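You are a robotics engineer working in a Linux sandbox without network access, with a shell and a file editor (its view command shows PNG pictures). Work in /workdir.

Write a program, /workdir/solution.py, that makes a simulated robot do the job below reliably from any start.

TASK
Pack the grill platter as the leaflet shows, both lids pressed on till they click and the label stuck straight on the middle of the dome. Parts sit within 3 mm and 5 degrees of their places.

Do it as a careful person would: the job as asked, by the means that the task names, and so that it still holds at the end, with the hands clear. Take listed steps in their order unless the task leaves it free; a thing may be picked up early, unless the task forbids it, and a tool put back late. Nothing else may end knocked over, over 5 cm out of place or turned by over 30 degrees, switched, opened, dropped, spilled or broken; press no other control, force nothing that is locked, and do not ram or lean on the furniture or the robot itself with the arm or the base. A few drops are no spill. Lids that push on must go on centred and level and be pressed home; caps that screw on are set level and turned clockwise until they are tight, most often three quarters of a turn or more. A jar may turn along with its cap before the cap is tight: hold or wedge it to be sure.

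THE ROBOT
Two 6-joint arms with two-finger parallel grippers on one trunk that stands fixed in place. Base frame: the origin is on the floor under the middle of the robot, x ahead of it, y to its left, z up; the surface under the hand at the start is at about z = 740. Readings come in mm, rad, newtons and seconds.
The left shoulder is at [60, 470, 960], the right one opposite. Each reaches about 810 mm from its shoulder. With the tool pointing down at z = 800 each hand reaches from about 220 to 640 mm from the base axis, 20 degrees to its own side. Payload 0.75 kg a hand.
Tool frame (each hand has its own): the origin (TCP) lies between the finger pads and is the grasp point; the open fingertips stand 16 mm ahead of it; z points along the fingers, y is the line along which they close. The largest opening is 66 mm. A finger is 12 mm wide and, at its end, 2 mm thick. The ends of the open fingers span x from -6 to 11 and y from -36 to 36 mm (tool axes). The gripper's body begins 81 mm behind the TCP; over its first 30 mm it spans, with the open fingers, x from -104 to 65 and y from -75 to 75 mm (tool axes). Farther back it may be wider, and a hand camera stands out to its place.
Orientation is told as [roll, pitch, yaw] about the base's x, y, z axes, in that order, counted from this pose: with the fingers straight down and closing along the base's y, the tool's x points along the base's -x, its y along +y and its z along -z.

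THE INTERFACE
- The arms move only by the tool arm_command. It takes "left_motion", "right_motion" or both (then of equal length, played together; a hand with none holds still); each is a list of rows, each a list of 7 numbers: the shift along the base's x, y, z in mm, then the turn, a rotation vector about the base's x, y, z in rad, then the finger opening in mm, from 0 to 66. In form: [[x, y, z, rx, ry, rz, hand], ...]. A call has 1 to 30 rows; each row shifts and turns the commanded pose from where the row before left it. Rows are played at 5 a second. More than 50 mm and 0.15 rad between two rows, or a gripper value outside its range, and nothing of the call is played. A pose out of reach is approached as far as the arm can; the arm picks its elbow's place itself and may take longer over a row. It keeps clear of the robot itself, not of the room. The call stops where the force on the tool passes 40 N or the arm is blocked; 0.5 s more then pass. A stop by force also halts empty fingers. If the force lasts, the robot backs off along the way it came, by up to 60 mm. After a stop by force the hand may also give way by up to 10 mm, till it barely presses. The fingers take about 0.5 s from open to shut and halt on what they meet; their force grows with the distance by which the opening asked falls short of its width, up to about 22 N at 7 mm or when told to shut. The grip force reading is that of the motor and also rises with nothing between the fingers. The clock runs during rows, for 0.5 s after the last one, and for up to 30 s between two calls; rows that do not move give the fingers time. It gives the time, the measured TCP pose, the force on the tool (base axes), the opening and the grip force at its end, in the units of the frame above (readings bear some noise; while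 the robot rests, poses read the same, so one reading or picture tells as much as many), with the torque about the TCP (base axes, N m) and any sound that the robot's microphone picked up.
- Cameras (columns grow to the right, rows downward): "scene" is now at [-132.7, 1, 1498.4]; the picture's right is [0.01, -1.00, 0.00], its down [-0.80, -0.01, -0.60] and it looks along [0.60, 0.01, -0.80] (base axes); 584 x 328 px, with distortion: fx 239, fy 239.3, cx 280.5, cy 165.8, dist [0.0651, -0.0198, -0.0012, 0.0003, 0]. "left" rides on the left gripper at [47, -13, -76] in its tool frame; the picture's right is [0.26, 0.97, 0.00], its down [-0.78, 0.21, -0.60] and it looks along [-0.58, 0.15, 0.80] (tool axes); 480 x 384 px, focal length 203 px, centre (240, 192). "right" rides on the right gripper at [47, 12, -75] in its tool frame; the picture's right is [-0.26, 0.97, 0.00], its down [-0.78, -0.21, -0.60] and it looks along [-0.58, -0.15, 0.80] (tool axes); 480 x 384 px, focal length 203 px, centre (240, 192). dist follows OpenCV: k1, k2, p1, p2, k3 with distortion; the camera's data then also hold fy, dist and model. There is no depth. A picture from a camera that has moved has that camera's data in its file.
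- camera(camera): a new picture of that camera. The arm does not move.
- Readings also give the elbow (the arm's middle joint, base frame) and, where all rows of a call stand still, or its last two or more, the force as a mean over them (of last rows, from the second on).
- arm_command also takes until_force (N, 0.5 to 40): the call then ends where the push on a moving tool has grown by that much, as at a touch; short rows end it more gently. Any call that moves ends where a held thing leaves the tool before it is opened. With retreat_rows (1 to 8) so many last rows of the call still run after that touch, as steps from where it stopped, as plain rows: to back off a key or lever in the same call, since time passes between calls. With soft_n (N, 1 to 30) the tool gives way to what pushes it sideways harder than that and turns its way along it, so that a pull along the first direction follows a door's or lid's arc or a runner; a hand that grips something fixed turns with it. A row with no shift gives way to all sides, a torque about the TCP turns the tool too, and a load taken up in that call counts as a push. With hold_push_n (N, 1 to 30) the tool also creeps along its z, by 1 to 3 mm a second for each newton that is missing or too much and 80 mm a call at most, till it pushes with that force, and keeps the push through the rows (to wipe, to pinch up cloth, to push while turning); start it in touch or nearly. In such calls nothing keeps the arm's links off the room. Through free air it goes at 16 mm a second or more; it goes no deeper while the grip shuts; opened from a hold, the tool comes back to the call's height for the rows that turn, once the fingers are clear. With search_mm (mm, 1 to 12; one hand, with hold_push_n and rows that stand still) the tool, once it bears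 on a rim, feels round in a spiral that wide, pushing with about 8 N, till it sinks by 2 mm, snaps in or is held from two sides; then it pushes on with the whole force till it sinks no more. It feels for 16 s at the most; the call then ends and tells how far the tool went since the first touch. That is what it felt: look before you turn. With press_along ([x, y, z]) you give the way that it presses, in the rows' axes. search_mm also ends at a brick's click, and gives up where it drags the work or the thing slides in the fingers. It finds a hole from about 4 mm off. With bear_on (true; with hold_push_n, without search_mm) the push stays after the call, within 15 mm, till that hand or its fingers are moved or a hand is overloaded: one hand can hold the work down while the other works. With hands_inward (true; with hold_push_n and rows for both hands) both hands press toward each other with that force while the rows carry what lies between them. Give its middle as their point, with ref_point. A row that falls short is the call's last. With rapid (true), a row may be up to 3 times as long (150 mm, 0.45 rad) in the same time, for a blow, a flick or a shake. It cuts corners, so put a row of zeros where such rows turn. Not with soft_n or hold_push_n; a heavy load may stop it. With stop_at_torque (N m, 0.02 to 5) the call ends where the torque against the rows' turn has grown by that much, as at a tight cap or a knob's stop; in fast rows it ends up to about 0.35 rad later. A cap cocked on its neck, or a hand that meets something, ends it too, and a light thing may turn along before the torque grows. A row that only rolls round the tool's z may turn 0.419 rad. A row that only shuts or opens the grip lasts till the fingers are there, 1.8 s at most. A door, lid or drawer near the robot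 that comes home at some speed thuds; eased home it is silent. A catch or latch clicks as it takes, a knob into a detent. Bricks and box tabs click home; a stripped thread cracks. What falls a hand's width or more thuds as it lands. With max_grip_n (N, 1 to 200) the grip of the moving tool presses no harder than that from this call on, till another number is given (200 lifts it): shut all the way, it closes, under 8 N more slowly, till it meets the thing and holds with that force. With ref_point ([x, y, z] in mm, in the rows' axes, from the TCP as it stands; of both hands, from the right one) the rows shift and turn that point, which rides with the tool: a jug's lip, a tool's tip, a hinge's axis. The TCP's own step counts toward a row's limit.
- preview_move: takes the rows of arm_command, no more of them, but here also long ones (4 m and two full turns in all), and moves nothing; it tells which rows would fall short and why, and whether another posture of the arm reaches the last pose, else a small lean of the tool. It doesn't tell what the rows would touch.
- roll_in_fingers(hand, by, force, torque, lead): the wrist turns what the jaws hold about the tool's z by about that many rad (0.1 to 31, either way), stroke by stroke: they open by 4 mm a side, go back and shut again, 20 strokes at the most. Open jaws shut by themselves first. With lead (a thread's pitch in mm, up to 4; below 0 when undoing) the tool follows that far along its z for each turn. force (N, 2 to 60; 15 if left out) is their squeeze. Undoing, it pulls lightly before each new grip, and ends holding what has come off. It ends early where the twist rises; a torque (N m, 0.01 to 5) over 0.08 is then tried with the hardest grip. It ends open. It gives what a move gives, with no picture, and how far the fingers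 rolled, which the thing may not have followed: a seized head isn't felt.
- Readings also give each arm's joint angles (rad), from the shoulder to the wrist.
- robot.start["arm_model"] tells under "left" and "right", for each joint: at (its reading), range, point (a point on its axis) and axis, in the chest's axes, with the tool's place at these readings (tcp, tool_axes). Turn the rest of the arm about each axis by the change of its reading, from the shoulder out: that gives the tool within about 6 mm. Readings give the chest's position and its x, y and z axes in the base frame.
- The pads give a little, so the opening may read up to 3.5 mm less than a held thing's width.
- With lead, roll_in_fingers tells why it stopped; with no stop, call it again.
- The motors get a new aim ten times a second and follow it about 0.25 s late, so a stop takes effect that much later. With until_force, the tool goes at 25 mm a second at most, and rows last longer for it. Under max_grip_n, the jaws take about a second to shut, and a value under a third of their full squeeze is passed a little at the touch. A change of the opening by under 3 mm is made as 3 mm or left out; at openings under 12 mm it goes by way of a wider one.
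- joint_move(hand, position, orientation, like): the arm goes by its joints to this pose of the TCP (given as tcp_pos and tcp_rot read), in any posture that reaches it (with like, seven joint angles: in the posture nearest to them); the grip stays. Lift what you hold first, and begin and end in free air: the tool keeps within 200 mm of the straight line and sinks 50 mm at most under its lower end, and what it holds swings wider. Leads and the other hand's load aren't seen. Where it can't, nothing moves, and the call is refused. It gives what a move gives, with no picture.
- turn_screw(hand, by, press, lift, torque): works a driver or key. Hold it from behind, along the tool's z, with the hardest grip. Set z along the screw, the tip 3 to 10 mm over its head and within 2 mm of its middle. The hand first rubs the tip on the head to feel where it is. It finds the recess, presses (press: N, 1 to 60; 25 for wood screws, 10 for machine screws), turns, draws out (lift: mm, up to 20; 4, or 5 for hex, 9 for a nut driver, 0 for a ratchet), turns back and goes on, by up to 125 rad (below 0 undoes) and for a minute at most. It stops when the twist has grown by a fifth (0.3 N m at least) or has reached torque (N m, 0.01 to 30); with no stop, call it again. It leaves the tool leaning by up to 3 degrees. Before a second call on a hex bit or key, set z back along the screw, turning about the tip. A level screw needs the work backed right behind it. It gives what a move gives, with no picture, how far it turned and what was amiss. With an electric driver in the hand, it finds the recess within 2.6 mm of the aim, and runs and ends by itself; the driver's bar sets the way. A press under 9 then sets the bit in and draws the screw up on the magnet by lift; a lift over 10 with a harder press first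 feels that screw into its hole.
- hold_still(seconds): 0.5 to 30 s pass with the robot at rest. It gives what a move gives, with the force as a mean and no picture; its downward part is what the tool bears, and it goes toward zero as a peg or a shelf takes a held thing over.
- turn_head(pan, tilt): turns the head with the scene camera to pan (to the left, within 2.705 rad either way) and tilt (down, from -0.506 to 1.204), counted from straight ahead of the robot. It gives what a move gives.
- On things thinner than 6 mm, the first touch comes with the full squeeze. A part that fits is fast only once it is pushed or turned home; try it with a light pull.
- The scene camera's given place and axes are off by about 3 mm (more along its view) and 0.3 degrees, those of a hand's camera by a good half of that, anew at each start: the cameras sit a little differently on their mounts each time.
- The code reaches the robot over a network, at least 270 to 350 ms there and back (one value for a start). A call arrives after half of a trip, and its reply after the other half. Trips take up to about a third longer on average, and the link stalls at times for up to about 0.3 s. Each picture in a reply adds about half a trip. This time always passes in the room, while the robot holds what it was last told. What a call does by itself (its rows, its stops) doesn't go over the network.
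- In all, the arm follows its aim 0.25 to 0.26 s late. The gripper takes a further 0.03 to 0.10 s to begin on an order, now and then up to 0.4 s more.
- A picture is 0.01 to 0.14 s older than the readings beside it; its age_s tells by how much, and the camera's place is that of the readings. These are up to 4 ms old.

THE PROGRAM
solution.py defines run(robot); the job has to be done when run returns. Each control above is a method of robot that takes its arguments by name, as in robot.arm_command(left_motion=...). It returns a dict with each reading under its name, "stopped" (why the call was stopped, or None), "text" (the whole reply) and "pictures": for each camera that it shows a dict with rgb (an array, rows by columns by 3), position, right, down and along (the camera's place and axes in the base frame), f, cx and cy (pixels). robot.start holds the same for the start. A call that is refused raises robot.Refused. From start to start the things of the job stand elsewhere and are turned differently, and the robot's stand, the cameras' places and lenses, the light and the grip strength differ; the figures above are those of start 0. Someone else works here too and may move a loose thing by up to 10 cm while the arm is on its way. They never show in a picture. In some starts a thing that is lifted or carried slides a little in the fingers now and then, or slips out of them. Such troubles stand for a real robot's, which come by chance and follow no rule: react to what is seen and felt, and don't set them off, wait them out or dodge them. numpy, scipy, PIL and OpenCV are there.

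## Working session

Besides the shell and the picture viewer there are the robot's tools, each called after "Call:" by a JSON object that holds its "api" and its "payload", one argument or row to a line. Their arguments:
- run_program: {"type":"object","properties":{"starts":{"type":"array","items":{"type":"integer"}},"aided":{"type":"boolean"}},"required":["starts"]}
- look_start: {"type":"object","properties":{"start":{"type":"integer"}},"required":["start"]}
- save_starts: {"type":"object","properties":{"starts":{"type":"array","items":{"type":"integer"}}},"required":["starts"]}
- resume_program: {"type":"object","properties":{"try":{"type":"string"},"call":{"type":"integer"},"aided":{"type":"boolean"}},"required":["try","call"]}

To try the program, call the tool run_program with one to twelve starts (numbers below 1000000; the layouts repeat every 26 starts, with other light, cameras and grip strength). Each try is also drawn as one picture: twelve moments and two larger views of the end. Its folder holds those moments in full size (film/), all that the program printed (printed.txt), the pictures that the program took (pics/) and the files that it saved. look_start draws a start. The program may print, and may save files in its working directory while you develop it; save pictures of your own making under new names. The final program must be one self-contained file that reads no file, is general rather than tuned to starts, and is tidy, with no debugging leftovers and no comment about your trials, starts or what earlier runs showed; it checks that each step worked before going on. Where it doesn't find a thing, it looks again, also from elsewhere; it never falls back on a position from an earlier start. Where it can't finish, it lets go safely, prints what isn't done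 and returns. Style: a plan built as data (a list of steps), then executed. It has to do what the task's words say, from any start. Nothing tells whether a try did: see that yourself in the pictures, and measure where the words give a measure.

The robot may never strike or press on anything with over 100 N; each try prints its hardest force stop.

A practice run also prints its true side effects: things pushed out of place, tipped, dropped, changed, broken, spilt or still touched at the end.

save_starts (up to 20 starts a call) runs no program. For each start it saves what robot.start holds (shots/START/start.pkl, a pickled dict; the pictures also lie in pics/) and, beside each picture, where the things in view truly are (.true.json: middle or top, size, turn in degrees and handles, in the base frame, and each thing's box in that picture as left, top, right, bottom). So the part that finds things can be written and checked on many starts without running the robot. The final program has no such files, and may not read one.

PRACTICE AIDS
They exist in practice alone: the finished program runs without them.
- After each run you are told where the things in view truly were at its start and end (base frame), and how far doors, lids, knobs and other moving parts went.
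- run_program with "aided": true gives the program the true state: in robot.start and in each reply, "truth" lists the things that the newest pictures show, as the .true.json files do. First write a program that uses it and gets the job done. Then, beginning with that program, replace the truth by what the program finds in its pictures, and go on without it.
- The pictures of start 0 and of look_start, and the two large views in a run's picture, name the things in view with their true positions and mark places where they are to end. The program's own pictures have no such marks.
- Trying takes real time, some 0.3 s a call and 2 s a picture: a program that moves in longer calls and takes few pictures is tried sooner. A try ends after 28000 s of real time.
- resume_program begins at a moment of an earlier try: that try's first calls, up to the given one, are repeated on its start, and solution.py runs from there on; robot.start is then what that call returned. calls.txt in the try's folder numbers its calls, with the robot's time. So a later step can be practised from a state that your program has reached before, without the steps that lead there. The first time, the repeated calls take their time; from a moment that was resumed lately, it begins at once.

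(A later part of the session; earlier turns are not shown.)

```bash
cd /workdir && ls -R . | head -80 && cat src/a_geom.py src/b_arm.py
```

```text
.:
dev
pics
runs
shots
solution.py
src
start0
t_layouts.py

./dev:
cams0.pkl
e1.py
e2.py
e3.py
e4.py
e5.py
kin.py
masks.pkl
mont.py
off.py
t.py
t2.py
t3.py
v1.py
x2.py
xlib.py

./pics:
m.png
sheet0.png
sheet1.png
sheet2.png

./runs:
002_start1
004_start0
005_start0
006_start0
007_start0
008_start0
008_start5
008_start8

./runs/002_start1:
pics

./runs/002_start1/pics:
000_left.json
000_left.png
000_right.json
000_right.png
000_scene.json
000_scene.png

./runs/004_start0:
calls.txt
film
film.png
log.pkl
pics
printed.txt
solution.py

./runs/004_start0/film:
00_0s.png
01_0s.png
02_6s.png
03_6s.png
04_12s.png
05_12s.png
06_20s.png
07_20s.png
08_24s.png
09_24s.png
10_24s.png
11_24s.png

./runs/004_start0/pics:
import math

import cv2
import numpy as np
from scipy.spatial.transform import Rotation

TABLE = 740.0
UP = np.array([0.0, 0.0, 1.0])
POINTING_DOWN = np.diag([-1.0, 1.0, -1.0])


class Trouble(Exception):
    """A step did not work out."""


# ---------------------------------------------------------------- geometry

def rot_x(a):
    c, s = math.cos(a), math.sin(a)
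    return np.array([[1, 0, 0], [0, c, -s], [0, s, c]])


def rot_y(a):
    c, s = math.cos(a), math.sin(a)
    return np.array([[c, 0, s], [0, 1, 0], [-s, 0, c]])


def rot_z(a):
    c, s = math.cos(a), math.sin(a)
    return np.array([[c, -s, 0], [s, c, 0], [0, 0, 1]])


def exp_rot(w):
    return Rotation.from_rotvec(w).as_matrix()


def log_rot(R):
    return Rotation.from_matrix(R).as_rotvec()


def frame(p=(0, 0, 0), R=None):
    T = np.eye(4)
    T[:3, 3] = p
    if R is not None:
        T[:3, :3] = R
    return T


def inv(T):
    return frame(-T[:3, :3].T @ T[:3, 3], T[:3, :3].T)


def apply(T, P):
    return np.asarray(P, float) @ T[:3, :3].T + T[:3, 3]


def shifted(T, d):
    return frame(T[:3, 3] + d, T[:3, :3])


def nudged(T, d):
    """T shifted by d[:3] and turned about its own origin by d[3:]."""
    return frame(T[:3, 3] + d[:3], exp_rot(d[3:]) @ T[:3, :3])


def gap_between(A, B):
    """The shift and turn that take A to B."""
    return np.r_[B[:3, 3] - A[:3, 3], log_rot(B[:3, :3] @ A[:3, :3].T)]


def yaw_of(T):
    return math.atan2(T[1, 0], T[0, 0])


def tilt_of(T):
    return math.acos(min(1.0, abs(T[2, 2])))


def wrap(a, period=2 * math.pi):
    return (a + period / 2) % period - period / 2


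def norm(v):
    return float(np.linalg.norm(v))


def leaning(heading, tilt):
    """Tool axes: fingers down, leaning forward by tilt toward heading, the camera trailing."""
    return rot_z(heading) @ rot_y(-tilt) @ POINTING_DOWN


def outline(a, b, r, z, step=4.0):
    """Points and outward normals round a rectangle of half sides a, b and corner radius r."""
    points, normals = [], []
    corners = np.array([(1, 1), (-1, 1), (-1, -1), (1, -1), (1, 1)]) * [a - r, b - r]
    for k in range(4):
        n = int(r * math.pi / 2 / step) + 1
        for t in (np.arange(n) + 0.5) / n:
            d = np.array([math.cos((k + t) * math.pi / 2), math.sin((k + t) * math.pi / 2)])
            points.append(corners[k] + r * d)
            normals.append(d)
        d = np.array([math.cos((k + 1) * math.pi / 2), math.sin((k + 1) * math.pi / 2)])
        n = int(norm(corners[k + 1] - corners[k]) / step)
        for t in (np.arange(n) + 0.5) / max(n, 1):
            points.append(corners[k] + (corners[k + 1] - corners[k]) * t + r * d)
            normals.append(d)
    return np.c_[points, np.full(len(points), z)], np.c_[normals, np.zeros(len(points))]


def lathe(*profile):
    """Vertices of a round body given as (radius, height) pairs."""
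    return np.vstack([outline(r, r, r, z, r / 8)[0] for r, z in profile])


def box(x0, x1, y0, y1, z0, z1):
    return np.array([(x, y, z) for x in (x0, x1) for y in (y0, y1) for z in (z0, z1)], float)


# ---------------------------------------------------------------- kinematics

class Chain:
    """One arm's links, measured from the robot's arm model."""

    def __init__(self, model, chest):
        point, at = np.array(model["point"]), model["at"]
        self.side = 1 if point[1][1] > 0 else -1
        self.shoulder = point[1] + np.round(chest)
        upper = point[3] - point[1]
        self.upper = norm(upper)
        outward = rot_z(-self.side * at[0])[:, 0]
        self.crank = math.atan2(upper @ outward, upper[2]) - at[1]
        self.fore = norm(point[5] - point[3])
        self.hand = norm(np.array(model["tcp"]) - point[5])
        self.limits = np.delete(np.array(model["range"]), 2, 0)

    def links(self, q):
        """The tool's frame, and a point on each joint's axis with its direction."""
        s = self.side
        waist = rot_z(-s * q[0])
        elbow = self.shoulder + waist @ rot_y(q[1] + self.crank)[:, 2] * self.upper
        fore = waist @ rot_y(q[1] + q[2] - math.pi / 2)
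        wrist = elbow + fore[:, 0] * self.fore
        rolled = fore @ rot_x(-s * q[3])
        hand = rolled @ rot_y(q[4])
        tool = frame(wrist + hand[:, 0] * self.hand, hand @ rot_x(-s * q[5]) @ rot_y(math.pi / 2))
        points = np.array([self.shoulder, self.shoulder, elbow, wrist, wrist, wrist])
        axes = np.array([-s * UP, waist[:, 1], waist[:, 1], -s * fore[:, 0], rolled[:, 1], -s * hand[:, 0]])
        return tool, points, axes

    def tool(self, q):
        return self.links(q)[0]

    def jacobian(self, q, at):
        _, points, axes = self.links(q)
        return np.c_[np.cross(axes, at - points), axes].T

    def stretch(self, T):
        """How far the wrist is from the shoulder, as a share of the arm's length."""
        return norm(T[:3, 3] - T[:3, 2] * self.hand - self.shoulder) / (self.upper + self.fore)

    def solve(self, T, near=None):
        """Joint angles for a tool frame, or None; without near, the wrist is bent downward."""
        s, a, b = self.side, self.upper, self.fore
        w = T[:3, 3] - T[:3, 2] * self.hand - self.shoulder
        d = norm(w)
        if not 30 < d < a + b - 0.01:
            return None
        heading, rise = math.atan2(w[1], w[0]), math.asin(w[2] / d)
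        q1 = math.pi / 2 - rise - math.acos((a * a + d * d - b * b) / (2 * a * d)) - self.crank
        dip = math.acos((b * b + d * d - a * a) / (2 * b * d)) - rise
        M = (rot_z(heading) @ rot_y(dip)).T @ T[:3, :3] @ rot_y(-math.pi / 2)
        both = [np.array([-s * heading, q1, dip + math.pi / 2 - q1,
                          -s * math.atan2(k * M[1, 0], -k * M[2, 0]),
                          k * math.acos(np.clip(M[0, 0], -1, 1)),
                          -s * math.atan2(k * M[0, 1], k * M[0, 2])]) for k in (1, -1)]
        return both[0] if near is None else min(both, key=lambda q: np.abs(q - near).sum())

    def allows(self, q, margin=0.06):
        return q is not None and bool(np.all((q > self.limits[:, 0] + margin) & (q < self.limits[:, 1] - margin)))


# ---------------------------------------------------------------- the arms

class Link:
    """The robot's controls, with its newest readings and the sounds it has heard."""

    def __init__(self, robot):
        self.robot = robot
        self.readings = robot.start
        self.sounds = []

    def call(self, control, **arguments):
        reply = getattr(self.robot, control)(**arguments)
        if "t" in reply:
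            self.readings = reply
        self.sounds += [line for line in reply["text"].lower().splitlines() if "sound" in line or "heard" in line]
        return reply

    def picture(self, camera):
        return self.call("camera", camera=camera)["pictures"][camera]


class Arm:
    """Drives one arm in joint space, allowing for the sag and the friction of its soft joints."""

    def __init__(self, link, name, belief):
        start = link.robot.start
        self.link, self.name, self.belief = link, name, belief
        self.chain = Chain(start["arm_model"][name], start["chest position"])
        self.opening = 66.0
        self.held = None
        self.read()
        self.forget_aim()
        along_lens = np.array([[start["pictures"][name][k][i] for k in ("right", "down", "along")] for i in range(3)])
        u, _, vt = np.linalg.svd(along_lens)
        self.lens = inv(self.chain.tool(self.q)) @ frame(start["pictures"][name]["position"], u @ vt)
        self.offset = belief.add(np.radians([1.0, 1.0, 1.0, 2.5, 2.5, 4.0]))
        self.wobble = belief.add(WOBBLE)
        self.mount = belief.add([2.0, 2.0, 2.5, 0.004, 0.004, 0.004])
        self.seen_at = self.q

    def reading(self, what):
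        return np.array(self.link.readings[f"{self.name}_{what}"], float)

    def read(self):
        rough = np.delete(self.reading("joint angles"), 2)
        axes = Rotation.from_euler("xyz", self.reading("tcp_rot")).as_matrix() @ POINTING_DOWN
        fine = self.chain.solve(frame(self.reading("tcp_pos"), axes), rough)
        self.q = fine if fine is not None and np.abs(fine - rough).max() < 0.03 else rough
        self.gap = float(self.reading("finger_gap"))

    def give(self, q):
        """How far each joint's aim leads it: a part for its weight and a part for its friction."""
        tool, points, axes = self.chain.links(q)
        lever = np.cross(tool[:3, 3] - 110 * tool[:3, 2] - points, axes)[:, 2] / 1000
        sag = -lever * [0, 0.048, 0.028, 0, 0, 0]
        play = np.array([0.0035, 0.0065, 0.006, 0.003, 0.004, 0.003]) + np.abs(lever) * [0, 0.024, 0, 0, 0, 0]
        return sag, play

    def forget_aim(self):
        self.aim = self.q + self.give(self.q)[0]
        self.heading = np.zeros(6)
        self.trust = np.zeros(6)

    def error(self, q):
        """What the joints truly stand at beyond their readings q."""
        x = self.belief.x
        return x[self.offset] + x[self.wobble] * fading(q - self.seen_at)

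    @property
    def pose(self):
        return self.chain.tool(self.q + self.error(self.q))

    @property
    def camera(self):
        return self.pose @ nudged(self.lens, self.belief.x[self.mount])

    def joints_for(self, T, near=None):
        q = self.chain.solve(T, near)
        if q is None:
            raise Trouble(f"the {self.name} hand can't reach {np.round(T[:3, 3])}")
        return q - self.error(q - self.belief.x[self.offset])

    def rows_between(self, a, b, pace):
        count = 1
        while True:
            poses = [self.chain.tool(a + (b - a) * k / count) for k in range(count + 1)]
            rows = [gap_between(p, n) for p, n in zip(poses, poses[1:])]
            over = max(max(norm(r[:3]) / pace, norm(r[3:]) / min(0.13, pace / 250)) for r in rows)
            if over <= 1:
                return rows
            count = max(count + 1, int(count * over))

    def send(self, rows, **options):
        rows = [[float(v) for v in row] + [float(self.opening)] for row in rows]
        for k in range(0, len(rows), 30):
            reply = self.link.call("arm_command", **{f"{self.name}_motion": rows[k:k + 30]}, **options)
            self.read()
            if reply["stopped"] or "out of reach" in reply["text"]:
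                self.forget_aim()
                return reply["stopped"] or "out of reach"
        return None

    def drive(self, path, pace=40, rest=1):
        """Takes the joint readings through the given angles."""
        start, at = self.q, self.q
        sag, play = self.give(start)
        extra = np.clip(self.aim - start - sag - self.heading * play, -0.02, 0.02) * np.abs(self.heading)
        rows, run = [], np.zeros(6)
        for q in path:
            sag, play = self.give(q)
            moves = np.abs(q - at) > 0.001
            way = np.where(moves, np.sign(q - at), self.heading)
            turning = moves & (way != self.heading)
            if np.abs((way - self.heading) * play)[turning].max(initial=0) > 0.015 and np.abs(q - at).max() > 0.02:
                slack = self.aim + turning * (way - self.heading) * play * 0.8
                rows += self.rows_between(self.aim, slack, 45)
                self.aim = slack
            run = np.where(turning, 0, run) + np.abs(q - at) * moves
            at = np.where(moves, q, at)
            aim = np.where(moves, q + sag + way * play + extra * np.exp(-np.abs(q - start) / 0.08), self.aim)
            rows += self.rows_between(self.aim, aim, pace if len(path) > 1 or np.abs(q - start).max() > 0.02 else 45)
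            self.aim, self.heading = aim, way
        stop = self.send(rows + [np.zeros(6)] * rest)
        if stop:
            raise Trouble(f"the {self.name} arm was stopped: {stop}")
        sag, play = self.give(self.q)
        sure = (run > 0.08) & (np.abs(self.q - path[-1]) < 0.06)
        self.aim = self.aim + sure * (1 - self.trust) * (self.q + sag + self.heading * play - self.aim)
        self.trust = np.where(sure, np.minimum(0.85, self.trust + 0.5), self.trust)

    def line_to(self, *targets, pace=30, rest=1):
        """Moves the tool along straight lines through the given frames."""
        path, T, q = [], self.pose, self.q
        for target in targets:
            d = gap_between(T, target)
            count = int(max(norm(d[:3]) / pace, norm(d[3:]) * 250 / pace)) + 1
            for k in range(1, count + 1):
                q = self.joints_for(nudged(T, d * k / count), q)
                path.append(q)
            T = target
        self.drive(path, pace * 1.5 if pace < 30 else 45, rest)

    def settle_at(self, T, within=0.8, tries=5):
        """Corrects the tool's place in small steps; gives the distance that is left."""
        for _ in range(tries):
            d = gap_between(self.pose, T)
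            if norm(d[:3]) < within and norm(d[3:]) < 0.02:
                break
            self.drive([self.q + 0.9 * (self.joints_for(T, self.q) - self.q)])
        return norm(gap_between(self.pose, T)[:3])

    def grip(self, opening, force=None, rows=1):
        self.opening = float(np.clip(opening, 0, 66))
        self.send([np.zeros(6)] * rows, **({} if force is None else {"max_grip_n": force}))


WOBBLE = np.radians([0.15, 0.2, 0.25, 0.35, 0.35, 0.4])


def fading(joint_travel):
    """How much of the joints' passing error is left after they have travelled so far."""
    return math.exp(-norm(joint_travel) / 0.8)


class Belief:
    """A Gaussian over the arms' errors and the places of the things."""

    def __init__(self):
        self.x = np.zeros(0)
        self.cov = np.zeros((0, 0))

    def add(self, spread):
        part = slice(len(self.x), len(self.x) + len(spread))
        self.x = np.r_[self.x, np.zeros(len(spread))]
        self.cov = np.pad(self.cov, (0, len(spread)))
        self.reset(part, spread)
        return part

    def reset(self, part, spread):
        self.x[part] = 0
        self.cov[part, :] = self.cov[:, part] = 0
        self.cov[part, part] = np.diag(np.square(spread))

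    def loosen(self, part, spread, keep=1.0):
        self.x[part] *= keep
        self.cov[part, :] *= keep
        self.cov[:, part] *= keep
        self.cov[part, part] += np.diag(np.square(spread))

    def spread(self, part):
        return np.sqrt(np.diag(self.cov)[part])
```

```bash
cd /workdir && cat src/c_things.py src/d_vision.py
```

```text
# ---------------------------------------------------------------- the things

def sausage_body():
    rings = []
    for x, r in ((43, 12), (47, 11.3), (50, 9.7), (53, 6.6), (54.5, 3.4), (55, 0.5)):
        ring = outline(r, r, r, 0, r / 4)[0]
        rings += [np.c_[np.full(len(ring), k * x), ring[:, 0], np.maximum(ring[:, 1] + 11, 0)] for k in (1, -1)]
    return np.vstack(rings)


TRAY_FLOOR = 3.0
ROUND_POCKETS = [(x, y) for x in (-105.0, 105.0) for y in (-70.0, 0.0, 70.0)]
LONG_POCKETS = [(0.0, y) for y in (87.0, -87.0, 51.0, -51.0)]


def tray_walls():
    """Edges of the tray's upright faces, which look darker than its level ones.

    Gives points, the way each face looks, and +1 where the face rises from the edge, -1 where it hangs.
    """
    walls = [((0, 0), 147, 107, 8, TRAY_FLOOR, -1, 1), ((0, 0), 151.7, 111.8, 9, 26, -1, -1)]
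    for centre, inner in [(c, 28.1) for c in ROUND_POCKETS] + [((0, 0), 22.6)]:
        outer = inner + 4.4
        walls += [(centre, inner, inner, inner, TRAY_FLOOR, -1, 1), (centre, inner, inner, inner, 7.3, -1, -1),
                  (centre, outer, outer, outer, 8, 1, -1), (centre, outer, outer, outer, TRAY_FLOOR, 1, 1)]
    for centre in LONG_POCKETS:
        walls += [(centre, 58.7, 13.6, 5, TRAY_FLOOR, -1, 1), (centre, 58.7, 13.6, 5, 10.4, -1, -1)]
    parts = []
    for centre, a, b, r, z, facing, rises in walls:
        points, normals = outline(a, b, r, z, 5)
        parts.append(np.c_[points + [*centre, 0], normals * facing, np.full(len(points), rises)])
    parts = np.vstack(parts)
    return parts[:, :3], parts[:, 3:6], parts[:, 6]


TRAY_WALLS = tray_walls()
PATTY = lathe((23.5, 0), (25.3, 3), (25.8, 9), (25.3, 15), (23.5, 18))

# Each kind: its convex body (origin under its middle) and the colour that sets it off.
KINDS = {
    "tray": (np.vstack([outline(159.8, 119.6, 20, 23.7, 3)[0], outline(159.8, 119.6, 20, 19, 3)[0],
                        outline(156, 116, 17, 26, 3)[0], outline(149, 109, 10, 0, 3)[0]]), "dark"),
    "plain patty": (PATTY, "red"),
    "cheese patty": (np.vstack([PATTY, lathe((20, 20))]), "red"),
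    "sausage": (sausage_body(), "red"),
    "butter cup": (lathe((20, 0), (24.5, 31), (24.5, 32)), "yellow"),
    "cup lid": (lathe((28, 0), (28, 10), (27, 11)), "green"),
    "dispenser": (box(-50, 50, -50, 50, 0, 75), "dark"),
}
BUTTER = lathe((22.3, 30.5))

# A finger, as two convex pieces, when shut; and its three edges that stand out in the hand's picture.
FINGER = (np.array([[9, 0, 16], [-3, 0, 16], [8, 2, 16], [-2, 2, 16], [-26, 4, -53], [-30, 30, -75],
                    [16, 0, -40], [18, 24, -40]], float),
          np.array([[26, 18, -42], [24, 4, -40], [34, 7, -56], [30, 24, -50], [-21, 6, -56], [-15, 5, -78],
                    [32, 6, -73], [20, 28, -73], [-30, 30, -78]], float))
FINGER_EDGES = (((-1.8, 0.2, 16.1), (-21.7, 5.6, -40.1), 24), ((-1, 0.1, 16.7), (7, 0.2, 16.9), 6),
                ((8.2, 2.8, 16.0), (14.6, 15.6, -14.8), 16))

RESTING = np.array([1, 1, 0.02, 0.0002, 0.0002, 0.012])


class Thing:
    """Something on the table or in a hand; its frame is kept in the axes of whatever carries it."""

    def __init__(self, kind, belief):
        self.kind, self.belief = kind, belief
        self.body, self.colour = KINDS[kind]
        self.part = belief.add(np.ones(6))
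        self.base = self.holder = None
        self.packed = False

    def put(self, T, spread, holder=None):
        self.base, self.holder = T, holder
        self.belief.reset(self.part, spread)

    @property
    def local(self):
        return nudged(self.base, self.belief.x[self.part])

    @property
    def pose(self):
        return self.local if self.holder is None else self.holder.pose @ self.local

    @property
    def place(self):
        return self.pose[:3, 3]


# ---------------------------------------------------------------- pictures

def sample(image, uv, mode=cv2.INTER_LINEAR, outside=0):
    uv = np.asarray(uv, np.float32)
    flat = uv.reshape(-1, 1, 2) if uv.ndim != 3 else uv
    if flat.size == 0:
        return np.zeros(uv.shape[:-1] + image.shape[2:], image.dtype)
    parts = [cv2.remap(image, flat[k:k + 30000], None, mode, borderValue=outside) for k in range(0, len(flat), 30000)]
    return np.concatenate(parts).reshape(uv.shape[:-1] + image.shape[2:])


class View:
    """A picture, its camera, and maps of the colours that the things are told by."""

    def __init__(self, picture, pose=None):
        self.focus = np.array([picture["f"], picture.get("fy", picture["f"])], float)
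        self.centre = np.array([picture["cx"], picture["cy"]], float)
        self.lens = picture.get("dist")
        axes = np.array([picture["right"], picture["down"], picture["along"]], float).T
        self.pose = frame(picture["position"], axes) if pose is None else pose
        rgb = picture["rgb"].astype(np.float32)
        self.size = np.array(rgb.shape[1::-1])
        pixels = rgb.reshape(-1, 3)[::7]
        grey = pixels[(pixels.min(1) > 70) & (pixels.max(1) < 245) & (pixels.max(1) < 1.5 * pixels.min(1))]
        cast = np.median(grey / grey.mean(1, keepdims=True), 0) if len(grey) > 200 else np.ones(3, np.float32)
        self.rgb = rgb / cast
        r, g, b = cv2.split(cv2.GaussianBlur(self.rgb, (0, 0), 0.6))
        light = (r + g + b) / 3
        level = light + 50
        self.maps = {
            "red": np.clip((r - np.minimum(g, b)) / level * 4 - 0.2, 0, 1),
            "yellow": np.clip((np.minimum(r, g) - b) / level * 6 - 0.15, 0, 1),
            "green": np.clip((g - np.maximum(r, b)) / level * 6 - 0.15, 0, 1),
            "dark": np.clip((140 - light) / 100, 0, 1),
            "shade": -np.log(light + 8) * 1.5,
            "light": light / 100,
        }
        self.hidden = np.zeros(rgb.shape[:2], np.uint8)

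    def project(self, P):
        X = (P - self.pose[:3, 3]) @ self.pose[:3, :3]
        xy = X[..., :2] / np.maximum(X[..., 2:], 1)
        if self.lens is not None:
            k1, k2, p1, p2, k3 = self.lens
            x, y = xy[..., :1], xy[..., 1:]
            r2 = np.minimum(x * x + y * y, 2.6)
            xy = xy * (1 + r2 * (k1 + r2 * (k2 + r2 * k3))) + np.concatenate(
                [2 * p1 * x * y + p2 * (r2 + 2 * x * x), 2 * p2 * x * y + p1 * (r2 + 2 * y * y)], -1)
        return self.centre + self.focus * xy, X[..., 2]

    def within(self, uv, margin=2):
        return np.all((uv >= margin) & (uv <= self.size - 1 - margin), -1)

    def cover(self, mask, vertices, value=1):
        """Paints a convex body's shape into a mask."""
        uv, depth = self.project(vertices)
        if (depth > 3).sum() > 2:
            hull = cv2.convexHull(np.clip(uv[depth > 3] * 4, -20000, 20000).astype(np.int32))
            cv2.fillConvexPoly(mask, hull, value, shift=2)

    def silhouette(self, vertices, step=3.0):
        """Points along a convex body's outline, with the outward normals in the picture."""
        uv, depth = self.project(vertices)
        ahead = depth > 15
        if ahead.sum() < 3:
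            return np.zeros((0, 3)), np.zeros((0, 2))
        vertices, uv, depth = vertices[ahead], uv[ahead], depth[ahead]
        a = cv2.convexHull(uv.astype(np.float32), returnPoints=False)[:, 0]
        b = np.roll(a, -1)
        side = uv[b] - uv[a]
        length = np.linalg.norm(side, axis=1) + 1e-9
        ends = np.r_[0, np.cumsum(length)]
        along = np.arange(step / 2, ends[-1], step)
        k = np.searchsorted(ends, along) - 1
        t = (along - ends[k]) / length[k]
        t = t * depth[a[k]] / (t * depth[a[k]] + (1 - t) * depth[b[k]])
        points = vertices[a[k]] + (vertices[b[k]] - vertices[a[k]]) * t[:, None]
        normals = np.c_[side[k, 1], -side[k, 0]] / length[k, None]
        if ((uv[a[k]] - uv.mean(0)) * normals).sum() < 0:
            normals = -normals
        whole = ahead.all() | (np.linalg.norm(vertices[b[k]] - vertices[a[k]], axis=1) < 12)
        return points[whole], normals[whole]

    def across(self, points, tangents, toward):
        """Normals in the picture of lines through points, on the side of the given directions."""
        uv = self.project(points)[0]
        d = self.project(points + 0.2 * tangents)[0] - uv
        n = np.c_[d[:, 1], -d[:, 0]] / (np.linalg.norm(d, axis=1, keepdims=True) + 1e-9)
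        reach = ((self.project(points + toward)[0] - uv) * n).sum(1)
        return n * np.sign(reach)[:, None], np.abs(reach)

    def find_edges(self, colour, points, normals, span, hidden, least=0.15):
        """Looks along each normal for the place where a colour ends.

        Gives the pixels, which points could be looked at, and which of them showed an edge.
        """
        uv = self.project(points)[0]
        t = np.arange(-span - 1.5, span + 1.6, 0.5)
        line = uv[:, None] + normals[:, None] * t[None, :, None]
        values = sample(self.maps[colour], line)
        blocked = (sample(hidden, line, cv2.INTER_NEAREST, 1) > 0) | ~self.within(line, 1)
        fall = np.where(blocked[:, :-4] | blocked[:, 4:], 0, values[:, :-4] - values[:, 4:])
        t = t[2:-2]
        k = np.clip((fall * (1 - 0.5 * (t / (span + 1)) ** 2)).argmax(1), 1, len(t) - 2)
        a, b, c = (fall[np.arange(len(uv)), k + j] for j in (-1, 0, 1))
        offset = t[k] + 0.5 * np.clip(0.5 * (a - c) / np.minimum(a - 2 * b + c, -1e-6), -1, 1)
        middle = len(t) // 2 + 2
        open_ = ~blocked[:, middle - 3:middle + 4].any(1)
        return uv + normals * offset[:, None], open_, open_ & (b > least) & (a > 0) & (c > 0)


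def grown(mask, by):
    return cv2.dilate(mask, np.ones((2 * by + 1, 2 * by + 1), np.uint8))


def finger_pieces(gap):
    return [(piece + [0, gap / 2, 0]) * [1, k, 1] for piece in FINGER for k in (1, -1)]


def thing_edges(view, thing, span):
    """The edges that a thing should show, in groups of (colour, points, normals, share of full weight)."""
    T = thing.pose
    if thing.kind == "butter cup":
        return [("yellow", *view.silhouette(apply(T, BUTTER)), 1)]
    groups = [(thing.colour, *view.silhouette(apply(T, thing.body)), 2 if thing.kind == "tray" else 1)]
    if thing.kind == "tray" and span <= 4:
        points, facing, rises = TRAY_WALLS
        sight = apply(inv(T), view.pose[:3, 3]) - points
        sight /= np.linalg.norm(sight, axis=1, keepdims=True)
        at_rim = points + sight * ((26 - points[:, 2]) / np.maximum(sight[:, 2], 0.01))[:, None]
        shows = ((sight * facing).sum(1) > 0.15) & (
            (points[:, 2] > 20) | (np.abs(at_rim[:, :2]) < [150, 110]).all(1))
        points, facing, rises = apply(T, points[shows]), facing[shows] @ T[:3, :3].T, rises[shows]
        normals, width = view.across(points, np.cross(facing, UP), -UP * rises[:, None])
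        groups.append(("shade", points[width > 0.25], normals[width > 0.25], 4))
    return groups


def finger_edges(view, arm):
    T, groups = arm.pose, []
    for k in (1, -1):
        for a, b, count in FINGER_EDGES:
            a, b = ((np.array(v) + [0, arm.gap / 2, 0]) * [1, k, 1] for v in (a, b))
            points = apply(T, a + (b - a) * np.linspace(0.08, 0.9, count)[:, None])
            inside = apply(T, [0, k * (arm.gap / 2 + 4), -10])
            groups.append((points, -view.across(points, np.tile(T[:3, :3] @ (b - a), (count, 1)) / 20,
                                                (inside - points) * 0.05)[0]))
    return [("dark", np.vstack([g[0] for g in groups]), np.vstack([g[1] for g in groups]), 2)]


class Fit:
    """Fits the believed world to one picture of a hand's camera, by the things' edges."""

    def __init__(self, arm, view, things, others=()):
        self.arm, self.view, self.belief = arm, view, arm.belief
        self.things, self.others = things, others
        self.prior = self.belief.x.copy()
        self.certainty = np.linalg.inv(self.belief.cov)
        self.information = self.certainty
        self.support = {}

    def mask_for(self, thing):
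        """Where the fingers, the other arm and nearer things hide a thing."""
        eye = self.view.pose[:3, 3]
        mask = np.zeros_like(self.view.hidden)
        for other in [*self.things, *self.others]:
            if other is not thing and other.kind not in ("tray", "dome") and (
                    thing.kind == "tray" or norm(other.place - eye) < norm(thing.place - eye)):
                self.view.cover(mask, apply(other.pose, other.body))
        return grown(mask, 3) | self.view.hidden

    def measure(self, thing, span):
        view, found, looked = self.view, [], 0
        if thing is None:
            groups, hidden = finger_edges(view, self.arm), np.zeros_like(view.hidden)
        else:
            groups = thing_edges(view, thing, span)
            groups = [(c, P[k], n[k], share) for c, P, n, share in groups
                      for k in [view.within(view.project(P)[0]) & (view.project(P)[1] > 15)] if k.sum() > 3]
            hidden = self.mask_for(thing) if groups else None
        carrier = self.arm.pose if thing is None else thing.pose
        for colour, points, normals, share in groups:
            pixels, open_, seen = view.find_edges(colour, points, normals, span, hidden)
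            looked += open_.sum()
            if seen.sum() > 3:
                found.append((apply(inv(carrier), points[seen]), normals[seen], pixels[seen], share))
        return found, looked

    def residuals(self, thing, local, normals, pixels):
        """How far the edges lie from the model, and how that changes with the belief."""
        arm, view = self.arm, self.view
        tool, eye, axes = arm.pose, view.pose[:3, 3], view.pose[:3, :3]
        carrier = tool if thing is None else thing.pose
        points = apply(carrier, local)
        uv, depth = view.project(points)
        pull = np.c_[normals * view.focus, -(normals * (uv - view.centre)).sum(1)] @ axes.T / depth[:, None]

        def by_motion(about, R=np.eye(3)):
            return np.c_[pull @ R, np.cross(points - about, pull) @ R]

        J = np.zeros((len(points), len(self.prior)))
        J[:, arm.mount] = -by_motion(eye, tool[:3, :3])
        holder = arm if thing is None else thing.holder
        if thing is not None:
            J[:, thing.part] = by_motion(carrier[:3, 3], np.eye(3) if holder is None else holder.pose[:3, :3])
        for mover, sign in ((arm, -1), (holder, 1)):
            if mover is not None and holder is not arm:
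                by_joints = sign * by_motion(eye) @ mover.chain.jacobian(mover.q + mover.error(mover.q), eye)
                J[:, mover.offset] += by_joints
                J[:, mover.wobble] += by_joints
        return ((pixels - uv) * normals).sum(1), J

    def refine(self, subjects, spans):
        for span in spans:
            self.view.pose = self.arm.camera
            measured = [(thing, *self.measure(thing, span)) for thing in subjects]
            scale = max(span / 4, 0.6)
            for _ in range(3):
                H, b = self.certainty.copy(), self.certainty @ (self.prior - self.belief.x)
                for thing, found, looked in measured:
                    agreeing = 0
                    for local, normals, pixels, share in found:
                        r, J = self.residuals(thing, local, normals, pixels)
                        w = min(1, 20 * share / len(r)) / (scale ** 2 + (r - np.clip(np.median(r), -0.7, 0.7)) ** 2)
                        # All of an outline's edges may lie a little too far out or in.
                        common, total = J.T @ w, w.sum() + 1 / 0.4 ** 2
                        H += J.T @ (J * w[:, None]) - np.outer(common, common) / total
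                        b += J.T @ (w * r) - common * (w @ r) / total
                        agreeing += int((np.abs(r) < 1.6).sum())
                    self.support[thing] = (agreeing, int(looked))
                self.belief.x += np.linalg.solve(H, b)
                self.information = H
                self.view.pose = self.arm.camera

    def agrees(self, thing, least=12, share=0.55):
        agreeing, looked = self.support.get(thing, (0, 0))
        return agreeing >= least and agreeing >= share * looked

    def undo(self):
        self.belief.x = self.prior.copy()
        self.information = self.certainty
        self.view.pose = self.arm.camera

    def keep(self):
        self.belief.cov = np.linalg.inv(self.information)
```

```bash
cd /workdir && cat dev/off.py dev/t3.py dev/mont.py dev/x2.py
```

```text
import pickle,glob,sys,time
for f in sorted(glob.glob('/workdir/src/[a-z]_*.py')): exec(compile(open(f).read(),f,'exec'))
np.set_printoptions(precision=1,suppress=True,linewidth=190,formatter={'float':lambda v:'%5.1f'%v})
KN={'platter tray':'tray','cheese-topped patty':'cheese patty','beef sausage':'sausage','clear dome lid':'dome','platter label':'label'}
def tpose(t): return frame([t['centre'][0],t['centre'][1],t['foot_top_z'][0]],rot_z(math.radians(t['yaw'])))
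def sheet(ims,cols,fn='pics/m.png'):
    ims=list(ims);H=max(i.shape[0] for i in ims);W=max(i.shape[1] for i in ims)
    ims=[cv2.copyMakeBorder(i,0,H-i.shape[0],0,W-i.shape[1],0) for i in ims]
    while len(ims)%cols: ims.append(ims[0]*0)
    cv2.imwrite(fn,np.vstack([np.hstack(ims[r:r+cols]) for r in range(0,len(ims),cols)]))
def draw(view,Ps,sc=1.5,gamma=.7,rot=True,text=''):
    im=(255*np.clip(view.rgb[...,::-1]/255.,0,1)**gamma).astype(np.uint8); im=cv2.resize(im,None,fx=sc,fy=sc,interpolation=cv2.INTER_CUBIC)
    for P,col in Ps:
        uv,d=view.project(P)
        for u in uv[d>5]:
            u=(u+.5)*sc-.5
            if 0<=u[0]<im.shape[1]-1 and 0<=u[1]<im.shape[0]-1: im[int(u[1]+.5),int(u[0]+.5)]=col
    im=im[::-1,::-1].copy() if rot else im
    cv2.putText(im,text,(3,14),0,.5,(0,255,255)); return im
class FakeRobot:
    class Refused(Exception): pass
    def __init__(s,start): s.start=start
exec(open('dev/off.py').read())
s=int(sys.argv[1]); L=pickle.load(open(f'runs/008_start{s}/log.pkl','rb'))
link=Link(FakeRobot(L[0])); B=Belief(); arms={h:Arm(link,h,B) for h in('left','right')}
things=[]
for t in L[0]['truth']:
    k=KN.get(t['name'],t['name'])
    if k in KINDS: th=Thing(k,B); th.put(tpose(t),RESTING*.5); th.truth=tpose(t); things.append(th)
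lab=[t for t in L[0]['truth'] if 'label' in t['name']][0]; d=Thing('dispenser',B); T=tpose(lab)@frame([0,50,-75]); d.put(T,RESTING)
first={}; ims=[]
for i,l in enumerate(L):
    if i and l['tag']!='cal': continue
    for h in l['pictures']:
        if h=='scene': continue
        link.readings=l; a=arms[h]; a.read(); k=fading(a.q-a.seen_at); B.loosen(a.wobble,WOBBLE*math.sqrt(1-k*k)+1e-5,k); a.seen_at=a.q
        t0=time.time(); v=View(l['pictures'][h],a.camera)
        if i==0:
            f=Fit(a,v,[]); f.refine([None],(14,9,5,3,2)); f.keep(); print(h,'mount',B.x[a.mount][:3],f.support)
        for p in finger_pieces(a.gap): v.cover(v.hidden,apply(a.pose,p))
        v.hidden=grown(v.hidden,3)
        before=a.pose; f=Fit(a,v,things,[d]); f.refine(things,(30,20,12,7,4,2.5,2) if i==0 else (7,4,2.5,2)); f.keep()
        g=gap_between(before,a.pose)
        if len(sys.argv)>2 or i%4==0: print(i,h[0],'jump',g[:3],np.degrees(g[3:]),'off',np.degrees(B.x[a.offset]),'wob',np.degrees(B.x[a.wobble]),'%.1fs'%(time.time()-t0),[f'{th.kind[:2]}{f.support[th][0]}/{f.support[th][1]}' for th in things if f.support[th][1]>5 and not f.agrees(th)])
        first.setdefault(h,[]).append(g)
for h in first: g=np.array(first[h][2:]); print(h,'rms jump',np.sqrt((g**2).mean(0))*[1,1,1,57,57,57],'mount',B.x[arms[h].mount][:3])
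print([np.round(gap_between(t.truth,t.pose)[:2],1).tolist() for t in things])
import sys,cv2,numpy as np
# mont.py out cols scale rot files...
out,cols,sc,rot=sys.argv[1],int(sys.argv[2]),float(sys.argv[3]),int(sys.argv[4])
ims=[]
for f in sys.argv[5:]:
    i=cv2.imread(f)
    if rot: i=i[::-1,::-1].copy()
    i=cv2.resize(i,None,fx=sc,fy=sc,interpolation=cv2.INTER_CUBIC if sc>1 else cv2.INTER_AREA)
    cv2.putText(i,f.split('/')[-1][:-4],(3,14),0,0.5,(0,255,255),1)
    ims.append(i)
H=max(i.shape[0] for i in ims);W=max(i.shape[1] for i in ims)
ims=[cv2.copyMakeBorder(i,0,H-i.shape[0],0,W-i.shape[1],0) for i in ims]
while len(ims)%cols: ims.append(ims[0]*0)
cv2.imwrite(out,np.vstack([np.hstack(ims[r:r+cols]) for r in range(0,len(ims),cols)]))
import cv2, pickle
R0=np.diag([-1.,1.,-1.])
def rpy2R(r): return Rot.from_euler('xyz',r).as_matrix()@R0
def R2rpy(R): return Rot.from_matrix(R@R0).as_euler('xyz')
np.set_printoptions(precision=3,suppress=True,linewidth=170)
class X:
    def __init__(s,robot):
        s.r=robot; s.last=robot.start; s.log=[dict(robot.start)]
        s.qc={h:s.q(h) for h in SIDE}; s.grip={h:66. for h in SIDE}
    def q(s,h):
        return ik(h,s.last[h+'_tcp_pos'],rpy2R(s.last[h+'_tcp_rot']),q6(s.last[h+'_joint angles']))
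    def rec(s,rep,tag=''):
        s.last=rep; d=dict(rep); d['qc']={h:s.qc[h].copy() for h in SIDE}; d['tag']=tag; s.log.append(d)
        if 'out of reach' in rep['text'] or rep['stopped']: print('!!',rep['stopped'],[l for l in rep['text'].split('\n') if 'reach' in l])
        return rep
    def sync(s,h,p,rpy):
        s.qc[h]=ik(h,p,rpy2R(rpy),s.qc[h])
        return s.rec(s.r.joint_move(hand=h,position=list(map(float,p)),orientation=list(map(float,rpy))),'sync')
    def goq(s,h,q,g=None,hold=0,tag='',step=40,**kw):
        if g is None: g=s.grip[h]
        q0=s.qc[h]; n=1
        while True:
            P=[fk(h,q0+(q-q0)*i/n) for i in range(n+1)]
            rows=[list(b[0]-a[0])+list(Rot.from_matrix(b[1]@a[1].T).as_rotvec())+[g] for a,b in zip(P,P[1:])]
            if all(np.linalg.norm(r[:3])<=step and np.linalg.norm(r[3:6])<=0.13 for r in rows): break
            n+=1
        rows+=[[0,0,0,0,0,0,g]]*hold
        s.qc[h]=np.array(q); s.grip[h]=g
        for i in range(0,len(rows),30):
            rep=s.rec(s.r.arm_command(**{h+'_motion':rows[i:i+30]},**kw),tag)
        return rep
    def go(s,h,p,rpy=None,R=None,**kw):
        if R is None: R=rpy2R(rpy)
        q=ik(h,p,R,s.qc[h])
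        if q is None: print('unreachable',p,rpy); return None
        return s.goq(h,q,**kw)
    def cam(s,c):
        rep=s.r.camera(camera=c); s.log[-1]['pictures']=dict(s.log[-1].get('pictures',{}),**rep['pictures']); s.log[-1]['truth']=rep.get('truth'); return rep['pictures'][c]
    def save(s):
        pickle.dump(s.log,open('log.pkl','wb'))
```

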